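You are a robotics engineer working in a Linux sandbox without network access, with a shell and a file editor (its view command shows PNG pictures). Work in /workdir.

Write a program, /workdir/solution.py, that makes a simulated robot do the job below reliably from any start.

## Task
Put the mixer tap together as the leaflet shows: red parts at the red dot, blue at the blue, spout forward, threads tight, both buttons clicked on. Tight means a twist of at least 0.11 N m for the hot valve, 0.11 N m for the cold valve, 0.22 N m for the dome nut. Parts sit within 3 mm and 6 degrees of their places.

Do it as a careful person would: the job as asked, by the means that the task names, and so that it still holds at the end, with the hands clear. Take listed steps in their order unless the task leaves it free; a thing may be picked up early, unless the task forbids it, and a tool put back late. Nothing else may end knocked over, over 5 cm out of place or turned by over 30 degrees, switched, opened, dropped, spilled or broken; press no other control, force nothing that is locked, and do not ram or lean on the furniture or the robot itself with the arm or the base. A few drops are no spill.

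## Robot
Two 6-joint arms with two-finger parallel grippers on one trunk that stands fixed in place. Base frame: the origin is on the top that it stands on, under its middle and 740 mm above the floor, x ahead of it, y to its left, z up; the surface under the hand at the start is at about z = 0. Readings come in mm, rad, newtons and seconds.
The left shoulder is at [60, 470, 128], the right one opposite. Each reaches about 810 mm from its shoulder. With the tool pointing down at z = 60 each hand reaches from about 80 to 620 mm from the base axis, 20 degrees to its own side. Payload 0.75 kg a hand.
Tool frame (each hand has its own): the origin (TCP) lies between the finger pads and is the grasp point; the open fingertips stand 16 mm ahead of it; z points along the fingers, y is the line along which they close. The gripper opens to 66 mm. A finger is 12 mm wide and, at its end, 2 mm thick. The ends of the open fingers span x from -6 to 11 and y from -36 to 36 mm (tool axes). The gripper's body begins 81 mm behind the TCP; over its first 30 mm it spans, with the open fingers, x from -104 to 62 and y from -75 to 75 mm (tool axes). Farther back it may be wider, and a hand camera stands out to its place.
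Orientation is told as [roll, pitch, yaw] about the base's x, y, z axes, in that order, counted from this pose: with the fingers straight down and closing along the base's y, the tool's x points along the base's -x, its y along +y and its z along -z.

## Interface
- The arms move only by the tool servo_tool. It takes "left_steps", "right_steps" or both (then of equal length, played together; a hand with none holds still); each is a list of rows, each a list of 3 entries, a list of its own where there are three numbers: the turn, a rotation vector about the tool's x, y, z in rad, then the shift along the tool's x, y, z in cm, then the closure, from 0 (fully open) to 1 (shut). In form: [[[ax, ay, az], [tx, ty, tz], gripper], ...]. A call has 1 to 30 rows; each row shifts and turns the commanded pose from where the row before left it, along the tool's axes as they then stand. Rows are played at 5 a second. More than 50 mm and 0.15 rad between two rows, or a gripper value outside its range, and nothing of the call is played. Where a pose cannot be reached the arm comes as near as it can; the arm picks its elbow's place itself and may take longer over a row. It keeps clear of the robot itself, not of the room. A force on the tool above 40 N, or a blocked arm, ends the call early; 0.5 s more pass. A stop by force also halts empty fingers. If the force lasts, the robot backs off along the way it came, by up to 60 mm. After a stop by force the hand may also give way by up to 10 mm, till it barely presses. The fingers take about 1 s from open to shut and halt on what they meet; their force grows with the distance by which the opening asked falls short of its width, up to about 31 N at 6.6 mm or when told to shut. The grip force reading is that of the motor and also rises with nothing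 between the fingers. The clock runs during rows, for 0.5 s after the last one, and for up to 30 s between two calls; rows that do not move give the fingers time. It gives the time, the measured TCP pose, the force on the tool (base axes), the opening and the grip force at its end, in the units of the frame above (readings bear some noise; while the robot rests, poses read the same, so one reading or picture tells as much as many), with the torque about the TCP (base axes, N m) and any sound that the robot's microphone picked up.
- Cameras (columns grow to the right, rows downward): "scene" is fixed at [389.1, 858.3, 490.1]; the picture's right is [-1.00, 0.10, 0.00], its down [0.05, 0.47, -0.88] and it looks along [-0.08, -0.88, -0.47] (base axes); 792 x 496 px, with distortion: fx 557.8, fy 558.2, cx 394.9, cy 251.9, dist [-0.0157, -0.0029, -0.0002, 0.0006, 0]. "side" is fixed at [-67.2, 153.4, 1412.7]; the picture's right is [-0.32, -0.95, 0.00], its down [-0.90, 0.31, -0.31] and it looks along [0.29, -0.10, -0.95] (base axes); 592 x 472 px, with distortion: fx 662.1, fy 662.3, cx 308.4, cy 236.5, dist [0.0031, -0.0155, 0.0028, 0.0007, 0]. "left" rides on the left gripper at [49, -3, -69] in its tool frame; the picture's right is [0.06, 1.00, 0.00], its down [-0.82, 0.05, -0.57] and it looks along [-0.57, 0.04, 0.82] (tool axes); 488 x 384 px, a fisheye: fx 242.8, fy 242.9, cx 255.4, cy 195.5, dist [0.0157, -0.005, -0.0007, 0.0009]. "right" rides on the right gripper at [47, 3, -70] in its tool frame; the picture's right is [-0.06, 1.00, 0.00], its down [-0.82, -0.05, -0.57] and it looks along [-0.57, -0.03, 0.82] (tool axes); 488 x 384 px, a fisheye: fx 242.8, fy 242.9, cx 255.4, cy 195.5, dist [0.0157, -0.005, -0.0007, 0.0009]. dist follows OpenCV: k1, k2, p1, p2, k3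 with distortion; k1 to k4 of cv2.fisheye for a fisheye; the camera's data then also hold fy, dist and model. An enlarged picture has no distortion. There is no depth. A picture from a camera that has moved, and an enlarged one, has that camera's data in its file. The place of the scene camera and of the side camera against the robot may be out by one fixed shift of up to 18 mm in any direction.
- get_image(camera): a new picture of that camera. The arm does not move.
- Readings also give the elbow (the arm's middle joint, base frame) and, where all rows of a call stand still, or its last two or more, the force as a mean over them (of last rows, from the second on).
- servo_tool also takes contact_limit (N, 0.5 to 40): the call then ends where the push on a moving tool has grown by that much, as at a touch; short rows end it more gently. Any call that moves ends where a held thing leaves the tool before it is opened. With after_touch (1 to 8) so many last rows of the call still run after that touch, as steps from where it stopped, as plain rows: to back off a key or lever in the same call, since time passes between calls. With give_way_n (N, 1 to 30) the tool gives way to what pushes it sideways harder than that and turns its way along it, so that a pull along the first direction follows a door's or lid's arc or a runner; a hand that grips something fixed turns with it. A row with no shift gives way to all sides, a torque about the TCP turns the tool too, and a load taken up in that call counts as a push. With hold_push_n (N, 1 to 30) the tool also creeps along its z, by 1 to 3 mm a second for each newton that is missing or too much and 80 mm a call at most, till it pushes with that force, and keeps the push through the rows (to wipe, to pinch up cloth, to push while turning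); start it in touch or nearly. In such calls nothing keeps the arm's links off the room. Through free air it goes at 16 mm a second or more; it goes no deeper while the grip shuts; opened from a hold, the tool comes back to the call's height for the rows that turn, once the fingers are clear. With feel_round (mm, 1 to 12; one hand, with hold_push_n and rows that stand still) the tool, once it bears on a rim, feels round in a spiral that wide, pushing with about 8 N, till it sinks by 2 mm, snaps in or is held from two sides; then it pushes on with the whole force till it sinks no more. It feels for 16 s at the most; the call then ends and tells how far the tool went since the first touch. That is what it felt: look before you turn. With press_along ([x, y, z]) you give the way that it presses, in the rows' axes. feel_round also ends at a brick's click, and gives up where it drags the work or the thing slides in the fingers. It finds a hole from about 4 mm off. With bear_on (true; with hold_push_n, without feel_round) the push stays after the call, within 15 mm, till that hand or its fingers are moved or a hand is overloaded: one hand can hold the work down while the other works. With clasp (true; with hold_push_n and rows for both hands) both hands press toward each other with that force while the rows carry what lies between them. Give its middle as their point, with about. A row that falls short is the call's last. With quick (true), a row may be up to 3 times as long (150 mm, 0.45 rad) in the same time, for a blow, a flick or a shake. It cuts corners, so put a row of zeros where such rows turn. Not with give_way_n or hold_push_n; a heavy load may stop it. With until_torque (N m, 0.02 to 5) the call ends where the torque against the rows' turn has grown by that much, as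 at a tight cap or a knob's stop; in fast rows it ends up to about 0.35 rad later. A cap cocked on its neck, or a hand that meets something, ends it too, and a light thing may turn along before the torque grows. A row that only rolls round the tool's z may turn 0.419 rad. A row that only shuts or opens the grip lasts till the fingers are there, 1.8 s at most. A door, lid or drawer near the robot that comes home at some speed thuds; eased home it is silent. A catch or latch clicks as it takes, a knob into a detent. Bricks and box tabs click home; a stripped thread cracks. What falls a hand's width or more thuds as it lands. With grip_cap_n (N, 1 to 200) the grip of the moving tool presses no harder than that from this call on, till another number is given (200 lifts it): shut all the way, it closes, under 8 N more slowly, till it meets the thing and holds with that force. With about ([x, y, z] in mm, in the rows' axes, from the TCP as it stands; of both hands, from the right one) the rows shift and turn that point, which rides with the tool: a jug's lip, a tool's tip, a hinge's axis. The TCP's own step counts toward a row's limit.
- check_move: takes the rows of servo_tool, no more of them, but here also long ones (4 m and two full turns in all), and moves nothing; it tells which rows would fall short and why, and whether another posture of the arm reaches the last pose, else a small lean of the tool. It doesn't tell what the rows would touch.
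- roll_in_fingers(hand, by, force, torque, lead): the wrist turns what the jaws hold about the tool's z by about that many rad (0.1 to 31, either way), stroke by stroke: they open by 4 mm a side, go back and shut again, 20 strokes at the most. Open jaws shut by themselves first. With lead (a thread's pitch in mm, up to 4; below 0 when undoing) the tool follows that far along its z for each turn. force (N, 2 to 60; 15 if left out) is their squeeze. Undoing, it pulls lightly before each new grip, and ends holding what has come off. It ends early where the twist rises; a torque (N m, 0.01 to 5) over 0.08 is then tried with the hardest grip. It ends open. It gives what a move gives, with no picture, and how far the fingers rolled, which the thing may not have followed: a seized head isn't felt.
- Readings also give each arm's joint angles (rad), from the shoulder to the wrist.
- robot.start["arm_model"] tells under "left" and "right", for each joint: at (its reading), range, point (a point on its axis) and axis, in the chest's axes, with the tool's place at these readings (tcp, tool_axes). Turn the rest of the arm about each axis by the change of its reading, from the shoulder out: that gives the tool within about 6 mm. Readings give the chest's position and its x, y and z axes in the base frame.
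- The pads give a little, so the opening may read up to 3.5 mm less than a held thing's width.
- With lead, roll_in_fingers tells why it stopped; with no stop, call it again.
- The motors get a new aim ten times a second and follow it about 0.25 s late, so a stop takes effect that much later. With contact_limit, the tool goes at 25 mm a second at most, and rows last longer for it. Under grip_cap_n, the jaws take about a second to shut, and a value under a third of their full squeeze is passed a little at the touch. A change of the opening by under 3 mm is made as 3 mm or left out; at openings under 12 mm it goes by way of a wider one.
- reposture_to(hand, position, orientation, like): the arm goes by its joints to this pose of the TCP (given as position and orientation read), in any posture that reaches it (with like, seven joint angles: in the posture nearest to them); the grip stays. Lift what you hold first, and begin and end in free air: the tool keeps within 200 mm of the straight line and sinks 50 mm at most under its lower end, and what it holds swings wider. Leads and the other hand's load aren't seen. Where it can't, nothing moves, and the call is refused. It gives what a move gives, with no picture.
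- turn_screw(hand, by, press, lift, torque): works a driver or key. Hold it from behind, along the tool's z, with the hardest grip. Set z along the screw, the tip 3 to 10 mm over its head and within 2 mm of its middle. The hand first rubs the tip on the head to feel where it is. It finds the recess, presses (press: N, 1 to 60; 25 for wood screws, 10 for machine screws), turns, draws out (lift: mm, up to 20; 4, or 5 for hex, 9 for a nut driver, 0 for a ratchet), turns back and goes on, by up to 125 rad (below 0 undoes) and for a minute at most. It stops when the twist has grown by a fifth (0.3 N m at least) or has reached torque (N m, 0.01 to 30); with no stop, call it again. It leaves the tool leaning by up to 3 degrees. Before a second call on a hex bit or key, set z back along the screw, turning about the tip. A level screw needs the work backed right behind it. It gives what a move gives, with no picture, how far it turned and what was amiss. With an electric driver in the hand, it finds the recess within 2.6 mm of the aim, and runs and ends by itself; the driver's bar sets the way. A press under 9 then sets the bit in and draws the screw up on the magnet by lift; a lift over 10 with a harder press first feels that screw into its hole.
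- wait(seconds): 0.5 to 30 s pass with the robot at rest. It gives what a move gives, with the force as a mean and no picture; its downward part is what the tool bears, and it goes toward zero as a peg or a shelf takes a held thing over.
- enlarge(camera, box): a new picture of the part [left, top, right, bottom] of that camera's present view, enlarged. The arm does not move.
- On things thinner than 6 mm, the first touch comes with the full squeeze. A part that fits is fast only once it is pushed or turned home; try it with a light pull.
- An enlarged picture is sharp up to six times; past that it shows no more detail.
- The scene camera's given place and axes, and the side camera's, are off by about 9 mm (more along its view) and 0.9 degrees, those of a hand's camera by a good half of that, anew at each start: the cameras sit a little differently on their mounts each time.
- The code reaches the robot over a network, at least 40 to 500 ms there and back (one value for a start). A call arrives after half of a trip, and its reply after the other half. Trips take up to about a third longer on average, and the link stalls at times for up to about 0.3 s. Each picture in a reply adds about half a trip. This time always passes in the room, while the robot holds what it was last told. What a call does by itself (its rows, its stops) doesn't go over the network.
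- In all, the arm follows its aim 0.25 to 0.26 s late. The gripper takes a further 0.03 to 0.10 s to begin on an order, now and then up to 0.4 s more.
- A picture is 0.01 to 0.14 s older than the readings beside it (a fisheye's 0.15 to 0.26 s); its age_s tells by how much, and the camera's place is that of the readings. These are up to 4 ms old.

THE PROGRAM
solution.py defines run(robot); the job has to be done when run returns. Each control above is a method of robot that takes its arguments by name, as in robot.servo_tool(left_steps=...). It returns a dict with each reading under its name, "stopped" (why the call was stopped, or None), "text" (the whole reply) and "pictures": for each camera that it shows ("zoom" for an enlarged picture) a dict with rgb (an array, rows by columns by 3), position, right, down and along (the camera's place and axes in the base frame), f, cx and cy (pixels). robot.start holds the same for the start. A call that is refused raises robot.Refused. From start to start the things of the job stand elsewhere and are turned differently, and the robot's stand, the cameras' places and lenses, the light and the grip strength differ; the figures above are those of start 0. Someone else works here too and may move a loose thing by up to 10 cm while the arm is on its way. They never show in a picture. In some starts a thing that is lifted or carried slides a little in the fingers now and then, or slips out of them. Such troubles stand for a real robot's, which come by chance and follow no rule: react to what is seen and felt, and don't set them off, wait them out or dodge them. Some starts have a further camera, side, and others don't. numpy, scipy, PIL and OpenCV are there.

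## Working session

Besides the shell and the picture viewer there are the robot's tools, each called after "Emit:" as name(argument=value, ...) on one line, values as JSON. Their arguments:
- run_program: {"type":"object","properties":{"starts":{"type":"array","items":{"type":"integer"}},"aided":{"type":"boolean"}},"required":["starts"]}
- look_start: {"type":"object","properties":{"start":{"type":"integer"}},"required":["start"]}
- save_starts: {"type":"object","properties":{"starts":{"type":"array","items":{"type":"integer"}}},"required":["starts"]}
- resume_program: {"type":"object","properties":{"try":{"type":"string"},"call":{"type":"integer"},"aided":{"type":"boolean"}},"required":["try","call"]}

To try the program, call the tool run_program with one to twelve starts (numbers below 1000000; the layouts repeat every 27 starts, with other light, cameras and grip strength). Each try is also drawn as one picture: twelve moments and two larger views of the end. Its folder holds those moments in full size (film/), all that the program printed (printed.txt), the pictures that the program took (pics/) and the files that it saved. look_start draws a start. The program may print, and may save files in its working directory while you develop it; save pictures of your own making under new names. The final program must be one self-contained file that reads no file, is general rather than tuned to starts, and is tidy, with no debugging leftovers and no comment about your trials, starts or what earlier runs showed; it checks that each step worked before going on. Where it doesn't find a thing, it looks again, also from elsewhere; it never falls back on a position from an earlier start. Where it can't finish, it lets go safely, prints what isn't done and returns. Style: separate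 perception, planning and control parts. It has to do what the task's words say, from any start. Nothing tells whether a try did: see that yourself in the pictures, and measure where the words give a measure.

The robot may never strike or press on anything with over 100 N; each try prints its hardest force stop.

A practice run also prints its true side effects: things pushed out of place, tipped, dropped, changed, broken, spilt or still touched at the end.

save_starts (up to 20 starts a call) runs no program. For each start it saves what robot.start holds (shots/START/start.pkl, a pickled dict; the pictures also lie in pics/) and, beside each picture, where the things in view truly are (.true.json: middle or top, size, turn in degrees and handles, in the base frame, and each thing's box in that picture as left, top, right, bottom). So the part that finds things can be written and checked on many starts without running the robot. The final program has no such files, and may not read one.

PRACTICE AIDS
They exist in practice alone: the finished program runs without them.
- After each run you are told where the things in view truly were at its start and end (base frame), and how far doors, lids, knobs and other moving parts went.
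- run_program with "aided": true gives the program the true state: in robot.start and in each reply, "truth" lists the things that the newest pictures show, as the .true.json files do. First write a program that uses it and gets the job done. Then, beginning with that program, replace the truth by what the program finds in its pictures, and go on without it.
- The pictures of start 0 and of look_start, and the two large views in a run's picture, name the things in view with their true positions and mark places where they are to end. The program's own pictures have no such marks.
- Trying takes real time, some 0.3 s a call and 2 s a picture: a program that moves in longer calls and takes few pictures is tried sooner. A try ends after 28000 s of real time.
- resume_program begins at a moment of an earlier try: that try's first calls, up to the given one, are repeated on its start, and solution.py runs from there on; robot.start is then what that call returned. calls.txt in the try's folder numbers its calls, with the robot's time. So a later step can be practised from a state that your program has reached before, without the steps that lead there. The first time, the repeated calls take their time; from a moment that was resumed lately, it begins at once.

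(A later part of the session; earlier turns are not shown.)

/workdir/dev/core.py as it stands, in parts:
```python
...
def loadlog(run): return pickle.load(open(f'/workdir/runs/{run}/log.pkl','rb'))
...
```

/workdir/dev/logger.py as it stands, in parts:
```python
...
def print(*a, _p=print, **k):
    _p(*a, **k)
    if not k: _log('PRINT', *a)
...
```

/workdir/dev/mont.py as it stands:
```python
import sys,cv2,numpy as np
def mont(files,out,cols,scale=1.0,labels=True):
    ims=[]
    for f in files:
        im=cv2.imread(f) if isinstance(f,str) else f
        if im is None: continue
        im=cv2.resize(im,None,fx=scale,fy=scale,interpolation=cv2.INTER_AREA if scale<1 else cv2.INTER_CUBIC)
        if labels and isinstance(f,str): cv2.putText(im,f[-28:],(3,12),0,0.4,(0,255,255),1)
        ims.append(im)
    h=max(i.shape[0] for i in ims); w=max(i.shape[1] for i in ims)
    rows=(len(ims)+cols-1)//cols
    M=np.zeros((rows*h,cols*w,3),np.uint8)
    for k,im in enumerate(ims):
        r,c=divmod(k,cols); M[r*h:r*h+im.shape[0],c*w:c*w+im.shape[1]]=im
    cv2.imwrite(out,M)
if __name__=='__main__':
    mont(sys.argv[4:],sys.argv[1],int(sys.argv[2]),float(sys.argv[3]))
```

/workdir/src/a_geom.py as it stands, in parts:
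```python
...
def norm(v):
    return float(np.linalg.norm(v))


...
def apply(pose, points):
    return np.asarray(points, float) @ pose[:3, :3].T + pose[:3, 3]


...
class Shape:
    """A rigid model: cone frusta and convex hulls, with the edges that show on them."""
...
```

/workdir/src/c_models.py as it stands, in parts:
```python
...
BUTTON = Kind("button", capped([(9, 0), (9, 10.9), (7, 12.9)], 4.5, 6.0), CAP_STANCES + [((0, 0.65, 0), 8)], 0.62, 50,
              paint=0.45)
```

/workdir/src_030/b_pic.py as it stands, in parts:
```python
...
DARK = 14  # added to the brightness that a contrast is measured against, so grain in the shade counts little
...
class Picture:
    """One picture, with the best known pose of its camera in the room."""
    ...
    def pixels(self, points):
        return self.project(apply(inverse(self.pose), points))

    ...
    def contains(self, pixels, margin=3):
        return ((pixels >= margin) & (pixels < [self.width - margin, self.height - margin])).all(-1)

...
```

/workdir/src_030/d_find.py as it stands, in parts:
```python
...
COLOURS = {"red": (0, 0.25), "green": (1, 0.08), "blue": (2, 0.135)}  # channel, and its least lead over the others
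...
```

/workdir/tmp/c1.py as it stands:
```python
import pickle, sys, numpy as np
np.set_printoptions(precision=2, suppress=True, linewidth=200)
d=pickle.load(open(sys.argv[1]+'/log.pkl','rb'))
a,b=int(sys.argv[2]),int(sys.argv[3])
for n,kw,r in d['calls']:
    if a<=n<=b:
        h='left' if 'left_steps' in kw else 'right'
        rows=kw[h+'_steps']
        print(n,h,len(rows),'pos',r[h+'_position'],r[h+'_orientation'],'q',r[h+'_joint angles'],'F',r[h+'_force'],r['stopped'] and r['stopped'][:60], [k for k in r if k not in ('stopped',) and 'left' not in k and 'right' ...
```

```bash
cd /workdir && awk -F'[][ ]' '$2>=612 && $2<=716' runs/032_start76/log.txt | cut -c1-165
```

```text
[612 1134s]    sweep l 17 off [-1.1  0.3 -3.1  0.3  0.2  0.1] mrad [ 4.  6.  5. -2. -6.  5.]
[613 1134s]    fit button 0.93 117 [-1.3 -2.3  0.7 -0.1  0.1  0. ]
[617 1139s]   trim [-0.4 -0.3] l w34.0 F[0.8, -0.6, 1.5]
[619 1142s]   grip 0 l w16.5 F[0.7, -0.4, 3.9]
[619 1142s]   closed off by [-1.4 -0.4 -0.9 -0.1 -0.2 -0.5]
[620 1144s] == offer  hot button real 1510
[622 1153s]    sweep l 39 off [-0.4  0.9  4.6 -0.1 -0.1 -0.4] mrad [-1. -5. -5.  2.  7. -8.]
[624 1153s]    tap 0.65 421 [ 0.3  1.3  1.9  0.5 -0.2 -0.1] at [244.2 -19.8   3.1]
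[624 1153s]    fit button 0.78 72 [ 1.2 -0.9 -0.2 -0.1 -0.1  0. ]
[624 1153s]   in hand l w16.5 F[-5.4, 12.9, -4.1] lie [ 1.1 -0.5 29.9] tilt 0.7 yaw 15
[627 1156s]    tap 0.65 366 [ 0.1 -0.   0.1 -0.  -0.   0.1] at [244.2 -19.9   3.2]
[627 1156s]    fit button 0.78 71 [ 0.1 -0.   0.6  0.  -0.  -0. ]
[627 1156s]   in hand l w16.5 F[5.6, -15.4, 3.6] lie [ 1.  -0.7  5.8] tilt 0.5 yaw 15
[632 1162s]   trim [ 0.6 -0.1] l w16.5 F[2.7, -7.0, 0.4] lie [-1.5  2.8  7.2] tilt 1.2 yaw 15
[634 1163s]    fit button 0.86 79 [ 0.   0.1 -0.2 -0.5 -0.4 -0. ]
[634 1163s]   in hand l w16.5 F[5.8, -13.4, 6.3] lie [-0.   0.2  4.8] tilt 0.7 yaw 15
[634 1163s]   feel from l w16.5 F[5.8, -13.4, 6.3] lie [-0.   0.2  4.8] tilt 0.7 yaw 15
[635 1182s]   feel to l w16.5 F[2.8, 0.7, 11.8] lie [-0.2 -1.6  0.2] tilt 3.0 yaw 16
[636 1182s]    fit button 0.86 78 [-0.7  0.9  0.9  2.7  1.3 -0. ]
[636 1182s]   in hand l w16.5 F[2.8, 0.7, 11.8] lie [-0.3 -0.5  1. ] tilt 0.4 yaw 16
[637 1184s]   push 4.0 l w16.5 F[1.5, 1.7, 21.1] lie [-0.4 -1.1  0.8] tilt 0.6 yaw 16
[638 1185s] HEARD snap
[638 1185s]   push 8.0 l w16.5 F[-1.9, 11.0, 19.6] lie [-0.1 -1.  -1.1] tilt 0.7 yaw 16
[640 1187s]   grip 30 l w29.2 F[-1.3, 6.8, 6.0]
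[641 1189s] PRINT Trying again: the left hand does not get to where it was sent
[641 1189s] == recover real 1644
[643 1191s]   grip 30 l w29.6 F[-0.2, -0.8, 3.5]
[644 1193s] PRINT Trying again: the left hand does not get to where it was sent
[644 1193s] == recover real 1646
[646 1195s]   grip 30 l w29.6 F[-1.7, 7.5, -1.6]
[647 1196s] ===== install hot button real 1649
[649 1205s]    sweep l 33 off [  2.7 -10.1  -2.6   2.5   1.1  -1.5] mrad [ 81.  31. -13. -38.  10.  47.]
[650 1210s]    sweep r 20 off [-0.2  1.5 -0.9 -0.  -0.2  0.3] mrad [ 3.  3.  0. -2. -5. -1.]
[652 1210s]    tap 0.51 529 [-2.7 -1.2 -3.  -1.4  0.3 -0.2] at [241.6 -21.1   0.2]
[652 1210s]    slide button 0.77 81 [ 0.1 -0.1 -0.5  0.4  0.5  2.9]
[652 1210s]   on tap hot button [ 0.1 -0.1 -0.5] tilt 0.6 yaw 19
[652 1210s] == click hot button real 1661
[653 1215s]    sweep r 14 off [-2.1  1.4  1.2  0.3 -0.1  0.4] mrad [ 6. -4.  2.  1. -3. -2.]
[655 1215s]    tap 0.56 498 [-0.3  0.8  0.8  0.1  0.2  0.4] at [241.2 -20.3   1. ]
[661 1224s]   trim [-1.   0.8] r w0.0 F[0.2, -0.7, 1.2]
[663 1227s]   push 4.0 r w0.0 F[-0.4, -1.2, 9.2]
[664 1228s]   push 8.0 r w0.0 F[-0.5, -0.3, 13.0]
[665 1230s]   push 12.0 r w0.0 F[1.5, 2.2, 20.6]
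[666 1231s]   push 16.0 r w0.0 F[1.3, 3.0, 26.2]
[667 1232s]   push 20.0 r w0.0 F[2.9, 4.8, 30.0]
[668 1234s]   push 24.0 r w0.0 F[0.8, 2.6, 33.3]
[669 1235s]   push 28.0 r w0.0 F[1.2, 1.6, 34.2]
[670 1236s] STOPPED stopped in row 3 (right hand): the force on the tool passed its limit at 41 N (the readings are from
[670 1236s]   push 32.0 r w0.0 F[2.1, 3.5, 1.4]
[673 1243s]    sweep r 14 off [ 2.4 -1.1 -3.3 -0.7 -0.1 -0.1] mrad [-4.  7.  1. -8.  2. -1.]
[675 1243s]    tap 0.56 535 [-0.2 -0.6  0.5 -0.  -0.1 -0.1] at [241.1 -20.8   1.5]
[675 1243s]    slide button 0.84 84 [ 0.1 -0.1 -0.2  0.6  0.6 -0.8]
[675 1243s]   on tap hot button [ 0.1 -0.1 -0.2] tilt 0.8 yaw 18
[675 1243s] ===== install cold button real 1726
[675 1243s]  pick cold button right at [ 184.3 -241.    -0.1] tilt 0 hold (7.5, 4) lean -10 open 34
[676 1248s]    sweep r 11 off [-1.5 -0.8 -2.1 -0.6  0.4 -0. ] mrad [ 4.  8. -0. -2.  5.  7.]
[677 1248s]    fit button 0.93 118 [-0.7 -0.1  0.6  0.2 -0.1  0. ]
[679 1251s]   trim [0.2 0.3] r w34.0 F[1.3, 1.2, 2.1]
[681 1254s]   grip 0 r w16.8 F[1.8, 0.4, 4.8]
[681 1254s]   closed off by [-0.8 -0.7 -1.7  0.1 -0.3 -0.1]
[682 1256s] == offer  cold button real 1739
[684 1265s]    sweep r 39 off [-0.4 -0.8  1.7  0.   0.   0.1] mrad [ 0. -4.  1.  1.  2. -2.]
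[686 1265s]    tap 0.63 719 [1.1 1.7 0.7 0.5 0.3 0.1] at [242.2 -19.2   2.3]
[686 1265s]    fit button 0.78 80 [ 0.3  0.8  0.3  0.2  0.3 -0.1]
[686 1265s]   in hand r w16.8 F[-2.5, -10.9, -3.4] lie [-1.8  0.6 27.3] tilt 0.3 yaw -75
[689 1268s]    tap 0.61 570 [ 0.1 -0.1 -0.1  0.   0.2 -0. ] at [242.3 -19.3   2.2]
[689 1268s]    fit button 0.77 76 [ 0.1 -0.6  0.  -0.2  0.2 -0.1]
[689 1268s]   in hand r w16.8 F[2.6, 13.9, 2.7] lie [-0.4  0.8  9.8] tilt 0.5 yaw -75
[694 1275s]   trim [0.7 1.7] r w16.8 F[-0.9, 0.3, -2.3] lie [-2.6 -3.4  9.4] tilt 1.0 yaw -75
[696 1277s]    fit button 0.85 87 [-0.1  0.6 -0.2  0.4 -0.4 -0. ]
[696 1277s]   in hand r w16.8 F[1.6, 8.3, 8.0] lie [-3.4 -4.1  6.2] tilt 0.8 yaw -75
[696 1277s]   feel from r w16.8 F[1.6, 8.3, 8.0] lie [-3.4 -4.1  6.2] tilt 0.8 yaw -75
[697 1288s] STOPPED stopped in row 2 (right hand): it sank and bears again, or is held from two sides; the commanded pos
[697 1288s]   feel to r w16.3 F[-1.1, -5.2, -0.7] lie [-1.3  0.6 -1.3] tilt 1.5 yaw -75
[698 1288s]    fit button 0.86 92 [  0.9  -0.3   4.5  16.7 -18.7  -0.3]
[698 1288s]   in hand r w16.3 F[-1.1, -5.2, -0.7] lie [-0.7 -0.1  3.2] tilt 26.5 yaw -76
[702 1294s]    tap 0.68 510 [-0.1  1.9 -0.3  0.4 -0.2  0.2] at [242.2 -17.4   1.9]
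[702 1294s]    fit button 0.80 89 [ 0.2  1.3 -0.3  2.8 -2.4  0.2]
[702 1294s]   in hand r w16.3 F[-1.3, -2.6, 0.2] lie [-19.1 -18.1  -1.1] tilt 2.6 yaw -75
[702 1294s] PRINT Trying again: the right hand is held off its place
[702 1294s] == recover real 1826
[703 1296s] ===== install cold button real 1828
[703 1296s] == offer  cold button real 1828
[705 1304s]    sweep r 34 off [ 1.1 -0.2 -5.4 -0.4  0.1 -0.3] mrad [-2.  7.  6.  1. -5.  4.]
[707 1304s]    tap 0.69 665 [ 0.6 -3.4  0.  -0.  -0.7 -0.2] at [242.8 -20.7   1.9]
[707 1304s]    fit button 0.88 98 [ 0.2 -0.7  0.3  0.5 -4.1  0.1]
[707 1304s]   in hand r w16.3 F[3.6, 13.1, 1.7] lie [ 3.   0.7 22.3] tilt 3.2 yaw 74
[710 1307s]    tap 0.69 627 [-0.2  0.  -0.1 -0.   0.  -0.1] at [242.6 -20.7   1.8]
[710 1307s]    fit button 0.88 99 [ 1.2  0.2 -0.1  0.9 -3.1 -0.1]
[710 1307s]   in hand r w16.3 F[1.8, 11.9, 2.1] lie [ 1.9 -0.5 12.8] tilt 3.6 yaw 75
[712 1310s]   trim [-0.4  0.4] r w16.3 F[0.2, 2.1, -1.3] lie [-2.   0.9 12.5] tilt 2.4 yaw 75
[714 1312s]    fit button 0.91 94 [-1.  -0.8 -0.3 -1.5  4.5  0.4]
[714 1312s]   in hand r w16.3 F[0.7, 6.8, 8.8] lie [-2.2  3.3  7. ] tilt 2.3 yaw 75
[714 1312s]   feel from r w16.3 F[0.7, 6.8, 8.8] lie [-2.2  3.3  7. ] tilt 2.3 yaw 75
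[715 1330s]   feel to r w15.8 F[-3.9, -11.0, 11.6] lie [-1.2 -1.3  1.5] tilt 3.0 yaw 78
[716 1330s]    fit button 0.83 92 [  0.3   0.3   2.7   6.4 -16.8  -1.1]
[716 1330s]   in hand r w15.8 F[-3.9, -11.0, 11.6] lie [-0.8 -1.2  4.2] tilt 17.2 yaw 78
```

```bash
cd /workdir && awk -F'[][ ]' '$2>=680 && $2<=781' runs/032_start75/log.txt | grep -v sweep | cut -c1-165 | head -70
```

```text
[680 1164s] HEARD snap
[680 1164s]   push 16.0 l w16.8 F[1.5, -3.9, 25.1] lie [ 0.7 -0.5 -0.4] tilt 3.6 yaw -0
[682 1166s]   grip 30 l w29.8 F[1.1, -3.7, 2.0]
[686 1171s]    tap 0.55 549 [-0.5  1.2  0.2  0.7  0.5 -0.1] at [254.2  21.7   1. ]
[686 1171s]    slide button 0.81 103 [-0.2 -0.1  0.8 -0.  -1.  -0.7]
[686 1171s]   on tap hot button [-0.  -0.3  0.8] tilt 1.0 yaw -1
[686 1171s] ===== install cold button real 1676
[686 1171s] == locate cold button None
[690 1178s] inspect [254.4  21.1  51. ] -> None ['button 0.00 0']
[692 1180s] inspect [273.4 -19.7  50.3] -> None ['button 0.00 0']
[694 1183s] inspect [235.5  61.9  51.6] -> None ['button 0.00 0']
[696 1185s] inspect [201.8  -3.3  50.9] -> None ['button 0.00 0']
[698 1187s] inspect [307.1  45.5  51. ] -> None ['button 0.00 0']
[700 1190s] inspect [288.1  86.3  51.6] -> None ['button 0.00 0']
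[702 1193s] inspect [220.8 -44.1  50.3] -> None ['button 0.00 0']
[704 1196s] inspect [182.9  37.5  51.5] -> None ['button 0.00 0']
[706 1199s] inspect [326.    4.7  50.4] -> None ['button 0.00 0']
[711 1212s] inspect [ 396.3 -376.    20. ] -> None ['button 0.00 0']
[729 1264s]   furniture 3 [array([328.2, 346.1]), array([ 360.8, -279.8]), array([528. ,  75.8])]
[731 1273s] inspect [  86.8 -131.6   20. ] -> None ['button 0.00 0']
[733 1278s] inspect [ 172.9 -426.6   20. ] -> None ['button 0.00 0']
[735 1282s] inspect [ 175.  -503.7   20. ] -> None ['button 0.00 0']
[737 1286s] inspect [ 252.7 -395.5   20. ] -> None ['button 0.00 0']
[739 1289s] inspect [ 338.1 -375.5   20. ] -> None ['button 0.00 0']
[742 1297s] inspect [ 94.1 171.2  20. ] -> None ['button 0.00 0']
[744 1303s] inspect [150.1 -27.3  50.9] -> None ['button 0.00 0']
[746 1305s] inspect [358.8  69.5  51. ] -> None ['button 0.00 0']
[748 1308s] inspect [339.8 110.3  51.7] -> None ['button 0.00 0']
[750 1311s] inspect [169.  -68.1  50.2] -> None ['button 0.00 0']
[752 1314s] inspect [131.2  13.5  51.5] -> None ['button 0.00 0']
[754 1318s] inspect [377.7  28.6  50.4] -> None ['button 0.62 34']
[767 1344s]   furniture 3 [array([330.1, 347.2]), array([ 362.6, -282.1]), array([529.3,  75.5])]
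[769 1353s] inspect [  85.4 -136.    20. ] -> ('cold button', array([  83.2, -128.1,   -0. ]), 0) ['button 0.82 107']
[769 1353s]  pick cold button left at [  83.2 -128.1   -0. ] tilt 0 hold (7.5, 4) lean -10 open 34
[773 1368s]    fit button 0.88 113 [-1.1 -4.4 -0.4  0.2 -0.2 -4.3]
[777 1372s]   trim [0.9 0.2] l w33.7 F[-0.2, 0.1, 0.2]
[780 1376s]   grip 0 l w16.7 F[-1.6, 12.6, 1.7]
[780 1376s]   closed off by [ 1.3  0.5 -3.   0.3 -0.1 -0. ]
[781 1377s] == offer  cold button real 1864
```

```bash
cd /workdir && python tmp/c1.py runs/032_start76 632 649 | cut -c1-190; grep inspect runs/032_start75/log.txt | head -34 | cut -c1-150; ls runs/032_start75/fits | grep -i "NO_\|0769"| head -40 | tr '\n' ' '
```

```text
632 left 1 pos [276.8, -97.5, 161.0] [-0.058, -0.326, -1.078] q [1.201, 0.735, 0.0, 0.705, 0.017, 1.372, 0.112] F [2.7, -7.0, 0.4] None []
633 left 4 pos [279.1, -98.8, 158.7] [-0.054, -0.347, -1.07] q [1.201, 0.719, 0.0, 0.745, 0.009, 1.326, 0.12] F [5.8, -13.4, 6.3] None []
635 left 2 pos [279.6, -99.4, 153.7] [-0.052, -0.386, -1.049] q [1.204, 0.681, 0.0, 0.84, -0.007, 1.234, 0.147] F [2.8, 0.7, 11.8] None []
637 left 3 pos [279.7, -99.8, 153.4] [-0.049, -0.391, -1.052] q [1.206, 0.679, 0.0, 0.846, -0.01, 1.225, 0.145] F [1.5, 1.7, 21.1] None []
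638 left 3 pos [280.0, -99.6, 151.5] [-0.046, -0.389, -1.054] q [1.206, 0.677, 0.0, 0.853, -0.012, 1.218, 0.143] F [-1.9, 11.0, 19.6] None ['heard']
639 left 2 pos [280.1, -99.6, 151.5] [-0.045, -0.389, -1.057] q [1.206, 0.679, 0.0, 0.852, -0.012, 1.22, 0.141] F [-1.7, 9.8, 9.0] None []
640 left 1 pos [276.0, -100.7, 145.0] [-0.043, -0.375, -1.068] q [1.213, 0.689, 0.0, 0.85, -0.01, 1.225, 0.136] F [-1.3, 6.8, 6.0] None []
641 left 5 pos [251.7, -91.9, 159.0] [-0.039, -0.325, -1.105] q [1.244, 0.656, 0.0, 0.852, -0.007, 1.307, 0.133] F [2.6, -4.2, -2.0] None []
642 left 2 pos [238.2, -93.7, 145.6] [-0.042, -0.299, -1.129] q [1.264, 0.667, 0.0, 0.873, 0.003, 1.302, 0.127] F [0.0, -1.3, 2.9] None []
643 left 1 pos [238.1, -93.7, 144.9] [-0.042, -0.297, -1.129] q [1.264, 0.667, 0.0, 0.874, 0.003, 1.3, 0.127] F [-0.2, -0.8, 3.5] None []
644 left 4 pos [218.5, -85.3, 159.6] [-0.045, -0.246, -1.161] q [1.288, 0.651, 0.0, 0.845, 0.014, 1.398, 0.12] F [1.2, -2.1, -2.6] None []
645 left 2 pos [206.1, -86.7, 147.5] [-0.051, -0.222, -1.184] q [1.306, 0.66, 0.0, 0.866, 0.024, 1.389, 0.115] F [-0.7, 1.9, 2.0] None []
646 left 1 pos [205.6, -86.2, 144.1] [-0.051, -0.213, -1.184] q [1.307, 0.665, 0.0, 0.866, 0.024, 1.393, 0.115] F [-1.7, 7.5, -1.6] None []
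647 left 4 pos [189.5, -79.7, 168.8] [-0.058, -0.172, -1.213] q [1.326, 0.663, 0.0, 0.78, 0.037, 1.518, 0.108] F [-1.3, 3.3, -3.0] None []
648 left 30 pos [282.8, 390.2, 283.4] [-0.028, 0.01, -0.129] q [0.319, -0.384, 0.0, 1.773, 0.03, 1.759, 0.195] F [3.9, -2.2, 3.4] None []
649 left 3 pos [262.1, 412.6, 276.9] [-0.026, 0.016, -0.045] q [0.25, -0.471, 0.0, 1.861, 0.03, 1.763, 0.208] F [4.1, -1.7, 1.8] None []
[40 96s] inspect [ 366.8 -269.5   20. ] -> ('cold valve', array([ 339.4, -223.3,   21. ]), 91) ['valve 0.76 226', 'spout 0.40 171', 'nut 0.26 80']
[43 102s] inspect [ 364.4 -367.    20. ] -> None ['spout 0.56 110', 'shroud 0.38 104', 'nut 0.34 75']
[46 106s] inspect [ 390.4 -366.5   20. ] -> ('spout', array([ 403.1, -362.6,    7.2]), 3) ['spout 0.63 207', 'nut 0.60 191', 'shroud 0.42 129']
[48 111s] inspect [ 463.1 -319.5   20. ] -> ('lower glide ring', array([ 468.8, -311.5,   20.6]), 1) ['ring 0.76 289', 'nut 0.40 122', 'shroud 0.35 11
[50 114s] inspect [ 485.4 -218.9   20. ] -> ('hot shroud', array([ 483.1, -218.5,   13.9]), 0) ['shroud 0.79 261', 'ring 0.35 132', 'nut 0.38 111']
[52 120s] inspect [ 244.6 -222.4   20. ] -> ('hot handle', array([ 242.6, -222.5,    9. ]), 0) ['handle 0.65 217', 'nut 0.42 105', 'ring 0.18 64']
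[54 124s] inspect [ 272.5 -379.1   20. ] -> None ['shroud 0.38 107', 'nut 0.36 80', 'ring 0.22 84']
[56 128s] inspect [ 303.1 -389.5   20. ] -> None ['nut 0.39 118', 'shroud 0.33 67', 'handle 0.13 43']
[58 131s] inspect [ 236.9 -382.3   20. ] -> None ['nut 0.35 100', 'shroud 0.36 94', 'ring 0.17 64']
[60 134s] inspect [ 172.7 -434.1   20. ] -> None ['shroud 0.38 103', 'nut 0.32 80', 'ring 0.10 38']
[62 140s] inspect [  84.4 -134.7   20. ] -> None ['valve 0.32 53', 'handle 0.16 50', 'ring 0.11 40']
[65 151s] inspect [195.3 281.9  20. ] -> ('cold handle', array([196.2, 281.6,   9. ]), 0) ['handle 0.70 234', 'nut 0.41 108', 'shroud 0.43 95']
[67 155s] inspect [181.7 355.7  20. ] -> ('hot button', array([184.1, 356.8,   8.3]), 1) ['button 0.86 110', 'nut 0.40 111', 'shroud 0.29 86']
[69 160s] inspect [277.3 424.2  20. ] -> ('check valve', array([282.5, 418.3,   8.3]), 1) ['check valve 0.72 118', 'ring 0.25 89', 'handle 0.24 76']
[71 164s] inspect [303.4 479.8  20. ] -> ('dome nut', array([309.7, 481.7,   6.5]), 15) ['nut 0.64 200', 'shroud 0.24 78', 'ring 0.21 79']
[73 168s] inspect [426.3 375.5  20. ] -> ('upper glide ring', array([439.5, 370.6,  20.6]), 1) ['ring 0.83 311', 'nut 0.41 119', 'shroud 0.40 113']
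[75 172s] inspect [575.6 445.3  20. ] -> ('hot valve', array([586.1, 471.7,  12.7]), 89) ['valve 0.76 214', 'button 0.56 54', 'nut 0.29 74']
[77 178s] inspect [383.3 465.9  20. ] -> ('cold shroud', array([385. , 465.2,   8.3]), 21) ['shroud 0.70 234', 'ring 0.29 100', 'nut 0.31 93']
[80 185s] inspect [ 179.2 -495.1   20. ] -> None ['shroud 0.44 93', 'nut 0.33 92', 'ring 0.11 41']
[82 190s] inspect [ 298.9 -372.8   20. ] -> None ['nut 0.35 80', 'shroud 0.30 90', 'ring 0.12 46']
[690 1178s] inspect [254.4  21.1  51. ] -> None ['button 0.00 0']
[692 1180s] inspect [273.4 -19.7  50.3] -> None ['button 0.00 0']
[694 1183s] inspect [235.5  61.9  51.6] -> None ['button 0.00 0']
[696 1185s] inspect [201.8  -3.3  50.9] -> None ['button 0.00 0']
[698 1187s] inspect [307.1  45.5  51. ] -> None ['button 0.00 0']
[700 1190s] inspect [288.1  86.3  51.6] -> None ['button 0.00 0']
[702 1193s] inspect [220.8 -44.1  50.3] -> None ['button 0.00 0']
[704 1196s] inspect [182.9  37.5  51.5] -> None ['button 0.00 0']
[706 1199s] inspect [326.    4.7  50.4] -> None ['button 0.00 0']
[711 1212s] inspect [ 396.3 -376.    20. ] -> None ['button 0.00 0']
[731 1273s] inspect [  86.8 -131.6   20. ] -> None ['button 0.00 0']
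[733 1278s] inspect [ 172.9 -426.6   20. ] -> None ['button 0.00 0']
[735 1282s] inspect [ 175.  -503.7   20. ] -> None ['button 0.00 0']
[737 1286s] inspect [ 252.7 -395.5   20. ] -> None ['button 0.00 0']
0043_NO_spout.jpg 0054_NO_shroud.jpg 0056_NO_nut.jpg 0058_NO_nut.jpg 0060_NO_shroud.jpg 0062_NO_valve.jpg 0080_NO_shroud.jpg 0082_NO_nut.jpg 0690_NO_button.jpg 0692_NO_button.jpg 0694_NO_button.jpg 0696_NO_button.jpg 0698_NO_button.jpg 0700_NO_button.jpg 0702_NO_button.jpg 0704_NO_button.jpg 0706_NO_button.jpg 0711_NO_button.jpg 0731_NO_button.jpg 0733_NO_button.jpg 0735_NO_button.jpg 0737_NO_button.jpg 0739_NO_button.jpg 0742_NO_button.jpg 0744_NO_button.jpg 0746_NO_button.jpg 0748_NO_button.jpg 0750_NO_button.jpg 0752_NO_button.jpg 0754_NO_button.jpg 0769_button.jpg 
```

```bash
cd /workdir && cat > solution.py <<'EOF'
import numpy as np
from scipy.spatial.transform import Rotation
def run(robot):
    r = robot.start
    h = 'left'
    def R(r): return Rotation.from_euler('xyz', r[h+'_orientation']).as_matrix() @ np.diag([-1., 1, -1])
    def show(r): print(r['time_s'], r[h+'_position'], r[h+'_orientation'], r[h+'_force'], r['stopped'], [l for l in r['text'].split('\n') if not l.startswith(('left_','right_','chest','time'))])
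    show(r)
    d = R(r).T @ [0,0,-1]
    r = robot.servo_tool(left_steps=[[[0,0,0],(d*0.1).tolist(),1]]*8, contact_limit=0.5); show(r)
    r = robot.servo_tool(left_steps=[[[0,0,0],[0,0,0],0.55]]); show(r)
    r = robot.servo_tool(left_steps=[[[0,0,0],[0,0,-1],0.55]]*4); show(r)
EOF
python dev/mont.py tmp/m2.png 3 1 runs/032_start75/fits/0062_NO_valve.jpg runs/032_start75/fits/0731_NO_button.jpg runs/032_start75/fits/0769_button.jpg
```

```text
(no output)
```

Emit:
resume_program(try="032_start76", call=635)

```text
start 76: the program ran to its end; ended at 1186 s after 3 calls; force stops 0; side effects: none; picture: runs/033_start76/film.png
truly, at the start (base frame, mm): tap body middle [341.0, -45.0, 68.0], turned 120.0 degrees; valve shroud middle [320.0, 186.0, 19.0], turned -5.0 degrees; cross handle middle [257.0, 392.0, 18.0], turned 6.0 degrees; glide ring middle [457.0, 370.0, 19.0], turned -83.0 degrees; valve shroud middle [440.0, -247.0, 22.0], turned 87.0 degrees; cross handle middle [105.0, -324.0, 10.0], turned -150.0 degrees; glide ring middle [480.0, -381.0, 19.0], turned -90.0 degrees; check valve middle [549.0, 295.0, 24.0], turned 100.0 degrees; swivel spout middle [339.0, -425.0, 51.0], turned -90.0 degrees; hot valve middle [331.0, 255.0, 19.0], turned 142.0 degrees; hot button middle [243.0, 203.0, 15.0], turned -83.0 degrees; cold valve middle [563.0, -326.0, 11.0], turned 32.0 degrees; cold button middle [182.0, -244.0, 7.0], turned -78.0 degrees; dome nut middle [328.0, 407.0, 25.0], turned 97.0 degrees; drying board middle [357.0, 321.0, 10.0], turned -83.0 degrees; drying board middle [375.0, -345.0, 21.0], turned -90.0 degrees
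truly, at the end (base frame, mm): tap body middle [240.0, -22.0, 68.0], turned 118.0 degrees; valve shroud middle [198.0, 57.0, 96.0], turned -56.0 degrees; cross handle middle [197.0, 57.0, 119.0], turned -62.0 degrees; glide ring middle [239.0, -22.0, 120.0], turned -164.0 degrees; valve shroud middle [282.0, -101.0, 96.0], turned 110.0 degrees; cross handle middle [282.0, -102.0, 119.0], turned -151.0 degrees; glide ring middle [239.0, -22.0, 77.0], turned -22.0 degrees; check valve middle [240.0, -22.0, 124.0], turned 51.0 degrees; swivel spout middle [301.0, 13.0, 123.0], turned 120.0 degrees; hot valve middle [282.0, -102.0, 99.0], turned 65.0 degrees; hot button middle [282.0, -102.0, 138.0], turned -39.0 degrees; cold valve middle [197.0, 57.0, 99.0], turned -15.0 degrees; cold button middle [182.0, -244.0, 7.0], turned -78.0 degrees; dome nut middle [240.0, -22.0, 140.0], turned 33.0 degrees; drying board middle [377.0, -346.0, 21.0], turned -90.0 degrees; leaflet middle [660.0, -49.0, 133.0], turned -93.0 degrees
1181.7 [279.8, -99.5, 153.5] [-0.052, -0.386, -1.049] [2.6, 1.4, 12.7] None ["left joints allow a turn about the tool's z of: [3.142, -2.793]", 'the left tool went since the first touch: [0.1, -1.1, -1.2]']
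1183.0 [280.1, -99.7, 153.8] [-0.054, -0.389, -1.047] [-1.3, 2.3, 0.9] stopped in row 3 (left hand): the force on the tool changed by as much as was asked; the commanded pose now lies on the row's line, as far along as the tool got ["left joints allow a turn about the tool's z of: [3.142, -2.793]", "stopped in row 3 (left hand): the force on the tool changed by as much as was asked; the commanded pose now lies on the row's line, as far along as the tool got"]
1184.2 [280.3, -99.4, 154.1] [-0.052, -0.39, -1.047] [1.5, -2.0, 1.1] None ["left joints allow a turn about the tool's z of: [3.142, -2.793]"]
1185.8 [274.9, -86.2, 177.9] [-0.049, -0.366, -1.049] [1.5, -5.4, -1.1] None ["left joints allow a turn about the tool's z of: [3.142, -2.793]"]
```

View /workdir/tmp/m2.png

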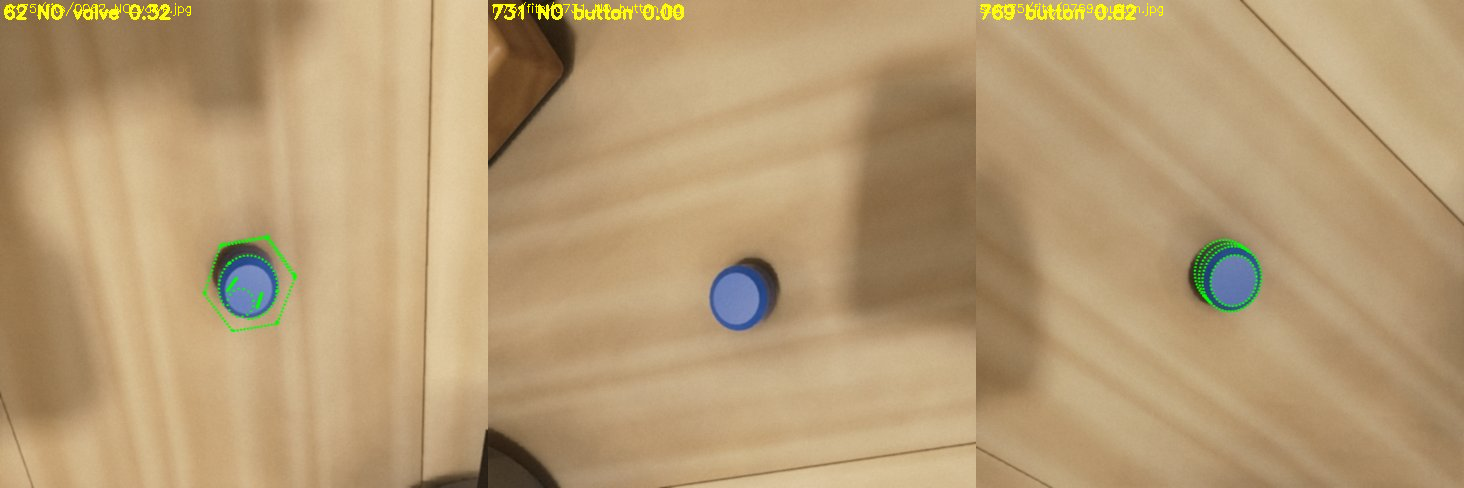

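```bash
cd /workdir && cat dev/replay.py; python - <<'EOF'
import sys; sys.path.insert(0,'/workdir/dev')
from core import *
d=loadlog('032_start75'); f=[x for x in d['fits'] if x[0]=='find'][0]; print(f[1].keys(), f[2:5])
import os; print(sorted(os.listdir('/workdir/runs/032_start75/pics'))[:8])
EOF
```

```text
"""pictures of a dev run with the poses that the program gave them"""
from core import *
import json
def pictures(run,first=0,last=10**9):
    d=loadlog(run); start=pickle.load(open('/workdir/shots/0/start.pkl','rb'))
    out=[]; models={}
    for h,e in zip(('left','right'),d['errors']):
        m=ArmModel(start,h); m.errors=e; models[h]=m
    for f in sorted(glob.glob(f'/workdir/runs/{run}/pics/*.png')):
        n,h=os.path.basename(f)[:-4].split('_'); n=int(n)
        if not first<=n<=last or h not in models: continue
        data=json.load(open(f[:-4]+'.json')); data['rgb']=cv2.imread(f)[:,:,::-1]; p=Picture(data); m=models[h]
        best=min(d['calls'],key=lambda c:norm(read_pose(c[2],h)@m.told_mount-p.told)); r=best[2]
        q=m.backward(read_pose(r,h),np.array(r[h+'_joint angles'])[JOINTS])
        p.pose=m.camera(q); p.screen=Shape().include(fingers_screen(r[h+'_width']),m.tool(q),0); p.n=n; p.hand=h; out.append(p)
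    return out
def overviews(run):
    z=min(int(os.path.basename(f)[:3]) for f in glob.glob(f'/workdir/runs/{run}/pics/[0-9][0-9][0-9]_zoom.png'))
    return pictures(run,z-30,z)[-6:]
dict_keys(['rgb', 'height', 'width', 'focal', 'centre', 'fisheye', 'told', 'pose', 'screen', '_tones', '_directions', 'n']) ('valve', 'blue', array([ 366.8 , -269.49,   20.  ]))
['000_left.json', '000_left.png', '000_right.json', '000_right.png', '000_scene.json', '000_scene.png', '000_side.json', '000_side.png']
```

```bash
cd /workdir && cat > tmp/col.py <<'EOF'
import sys; sys.path.insert(0,'/workdir/dev')
from core import *
def load(run,b):
    p=Picture.__new__(Picture); p.__dict__.update(b); f=glob.glob(f"/workdir/runs/{run}/pics/{b['n']:03d}_*.png")
    if not f: return None
    p.rgb=np.ascontiguousarray(cv2.imread(f[0])[:,:,::-1]); return p
def lead(p,ch,pts=None):
    rgb=cv2.GaussianBlur(p.rgb.astype(np.float32),(0,0),0.8); L=(rgb[...,ch]-np.delete(rgb,ch,2).max(2))/(rgb.sum(2)+DARK)
    if pts is None: return L
    u=p.pixels(pts); u=u[p.contains(u)].round().astype(int); return L[u[:,1],u[:,0]]
for run in sorted(os.listdir('/workdir/runs')):
    if run<'026' or not os.path.exists(f'/workdir/runs/{run}/log.pkl'): continue
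    d=loadlog(run); s=run+' '; mats=[]
    for x in d['fits']:
        if x[0]=='find':
            p=load(run,x[1])
            if p is None: continue
            L=lead(p,2); m=L[L>0.02]
            if len(m)>0.4*L.size: mats.append(np.percentile(m,[50,97]))
            if x[2]=='button' and abs(x[5][2,3])<30 and norm(x[5][:3,3]-x[4])<40 and norm(x[5][:2,3])>1:
                q=lead(p,COLOURS[x[3]][0],apply(x[5],BUTTON.cloud*[.7,.7,.9]+BUTTON.centre*.1))
                s+=f"{x[3]} {np.percentile(q,[20,50,80]).round(2)} "
    print(s,'mat',np.max(mats,0).round(3) if mats else '')
EOF
python tmp/col.py | cut -c1-200
```

```text
026_start27 red [0.06 0.08 0.09]  mat [0.05 0.18]
026_start29 red [0.02 0.03 0.08]  mat [0.04 0.2 ]
026_start31  mat [0.04 0.07]
026_start32 blue [-0.17 -0.15 -0.12]  mat [0.06 0.07]
026_start37 blue [-0.17 -0.1  -0.09] red [-0.1  -0.04  0.02]  mat [0.05 0.1 ]
026_start42 blue [-0.05 -0.    0.04] red [0.04 0.04 0.07]  mat [0.04 0.05]
028_start30 blue [-0.15 -0.05 -0.04] red [0.04 0.07 0.07]  mat [0.07 0.08]
028_start33 red [-0.17  0.    0.02]  mat [0.09 0.1 ]
028_start44  mat [0.06 0.11]
028_start52 red [0.04 0.04 0.05]  mat [0.04 0.05]
028_start54 blue [-0.15 -0.09 -0.08] red [0.02 0.05 0.07]  mat [0.05 0.1 ]
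028_start59  mat [0.06 0.07]
029_start55 blue [-0.19 -0.17 -0.16]  mat [0.04 0.04]
029_start61 red [-0.06  0.09  0.16]  mat [0.04 0.06]
029_start62 blue [-0.18 -0.17 -0.16] red [0.01 0.05 0.07]  mat [0.05 0.07]
029_start63  mat [0.03 0.06]
029_start65  mat [0.06 0.07]
029_start66  mat 
030_start67 blue [-0.12 -0.07 -0.06]  mat 
030_start68 red [-0.05  0.02  0.08]  mat [0.04 0.06]
030_start70 blue [-0.19 -0.18 -0.05]  mat 
030_start72 blue [-0.17 -0.16 -0.15]  mat [0.05 0.07]
030_start74  mat [0.05 0.07]
030_start93 blue [-0.35  0.04  0.05]  mat [0.05 0.07]
032_start75  mat [0.04 0.07]
032_start76 blue [-0.13 -0.09 -0.07]  mat [0.07 0.07]
```

```bash
cd /workdir && cat >> dev/replay.py <<'EOF'
_IDX={}
def revive(run,b):
    """a logged picture with its pixels"""
    if run not in _IDX:
        _IDX[run]=[(f,np.r_[j['position'],j['cx'],j['cy']]) for f in glob.glob(f'/workdir/runs/{run}/pics/*.json') if 'true' not in f for j in [json.load(open(f))]]
    key=np.r_[b['told'][:3,3],b['centre']]; f=min(_IDX[run],key=lambda x:norm(x[1]-key))[0]
    p=Picture.__new__(Picture); p.__dict__.update(b); p._tones={}; p._directions={}
    p.rgb=np.ascontiguousarray(cv2.imread(f[:-5]+'.png')[:,:,::-1])
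    if isinstance(p.screen,dict): s=Shape(); s.__dict__.update(p.screen); p.screen=s
    return p
EOF
sed -i 's/^from core import \*/from replay import */; s/p=load(run,x\[1\])/p=revive(run,x[1])/' tmp/col.py; python tmp/col.py | cut -c1-200
```

```text
026_start27 blue [0.21 0.21 0.22] red [0.46 0.46 0.47]  mat [0.05 0.12]
026_start29 blue [0.21 0.21 0.22] red [0.51 0.52 0.53]  mat [0.04 0.2 ]
026_start31 blue [0.19 0.2  0.21] red [0.28 0.3  0.38] blue [0.19 0.2  0.21] red [0.27 0.29 0.35]  mat [0.04 0.07]
026_start32 blue [0.16 0.22 0.24] red [0.44 0.45 0.46]  mat [0.06 0.1 ]
026_start37 blue [0.22 0.22 0.23] red [0.44 0.46 0.48]  mat [0.06 0.1 ]
026_start42 blue [0.16 0.17 0.18] red [0.45 0.46 0.47]  mat [0.04 0.06]
028_start30 blue [0.2  0.2  0.23] red [0.47 0.48 0.5 ]  mat [0.07 0.08]
028_start33 blue [0.26 0.27 0.27] red [0.4  0.41 0.42]  mat [0.09 0.11]
028_start44 blue [0.22 0.23 0.24] red [0.27 0.28 0.43]  mat [0.07 0.11]
028_start52 blue [0.16 0.17 0.19] red [0.37 0.48 0.51] red [0.4  0.48 0.52]  mat [0.04 0.14]
028_start54 blue [0.2  0.21 0.21] red [0.47 0.48 0.48]  mat [0.05 0.1 ]
028_start59 red [0.45 0.46 0.47] blue [0.2  0.22 0.23]  mat [0.06 0.07]
029_start55 blue [0.21 0.22 0.23] red [0.28 0.39 0.47]  mat [0.05 0.2 ]
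029_start61 blue [0.2  0.21 0.22] red [0.43 0.45 0.48]  mat [0.04 0.06]
029_start62 blue [0.14 0.15 0.17] red [0.49 0.51 0.53]  mat [0.05 0.07]
029_start63 red [0.46 0.47 0.48] red [0.41 0.46 0.48] red [0.43 0.46 0.48] red [0.41 0.46 0.48]  mat [0.03 0.08]
029_start65 blue [0.24 0.24 0.25] red [0.45 0.46 0.47]  mat [0.06 0.07]
029_start66 blue [0.14 0.16 0.18] red [0.28 0.31 0.37]  mat [0.06 0.07]
030_start67 blue [0.22 0.23 0.23] red [0.29 0.32 0.37]  mat [0.06 0.08]
030_start68 red [0.46 0.47 0.48] blue [0.16 0.22 0.23]  mat [0.04 0.05]
030_start70 blue [0.19 0.2  0.22] red [0.51 0.52 0.52]  mat [0.04 0.06]
030_start72 blue [0.18 0.19 0.2 ] red [0.5  0.53 0.54]  mat [0.05 0.06]
030_start74 blue [0.21 0.22 0.23] red [0.42 0.44 0.47]  mat [0.05 0.07]
030_start93 blue [0.15 0.16 0.18] red [0.35 0.37 0.4 ]  mat [0.05 0.06]
032_start75 red [0.43 0.45 0.47] blue [0.12 0.13 0.16]  mat [0.04 0.06]
032_start76 blue [0.19 0.2  0.21] red [0.42 0.43 0.45]  mat [0.07 0.07]
```

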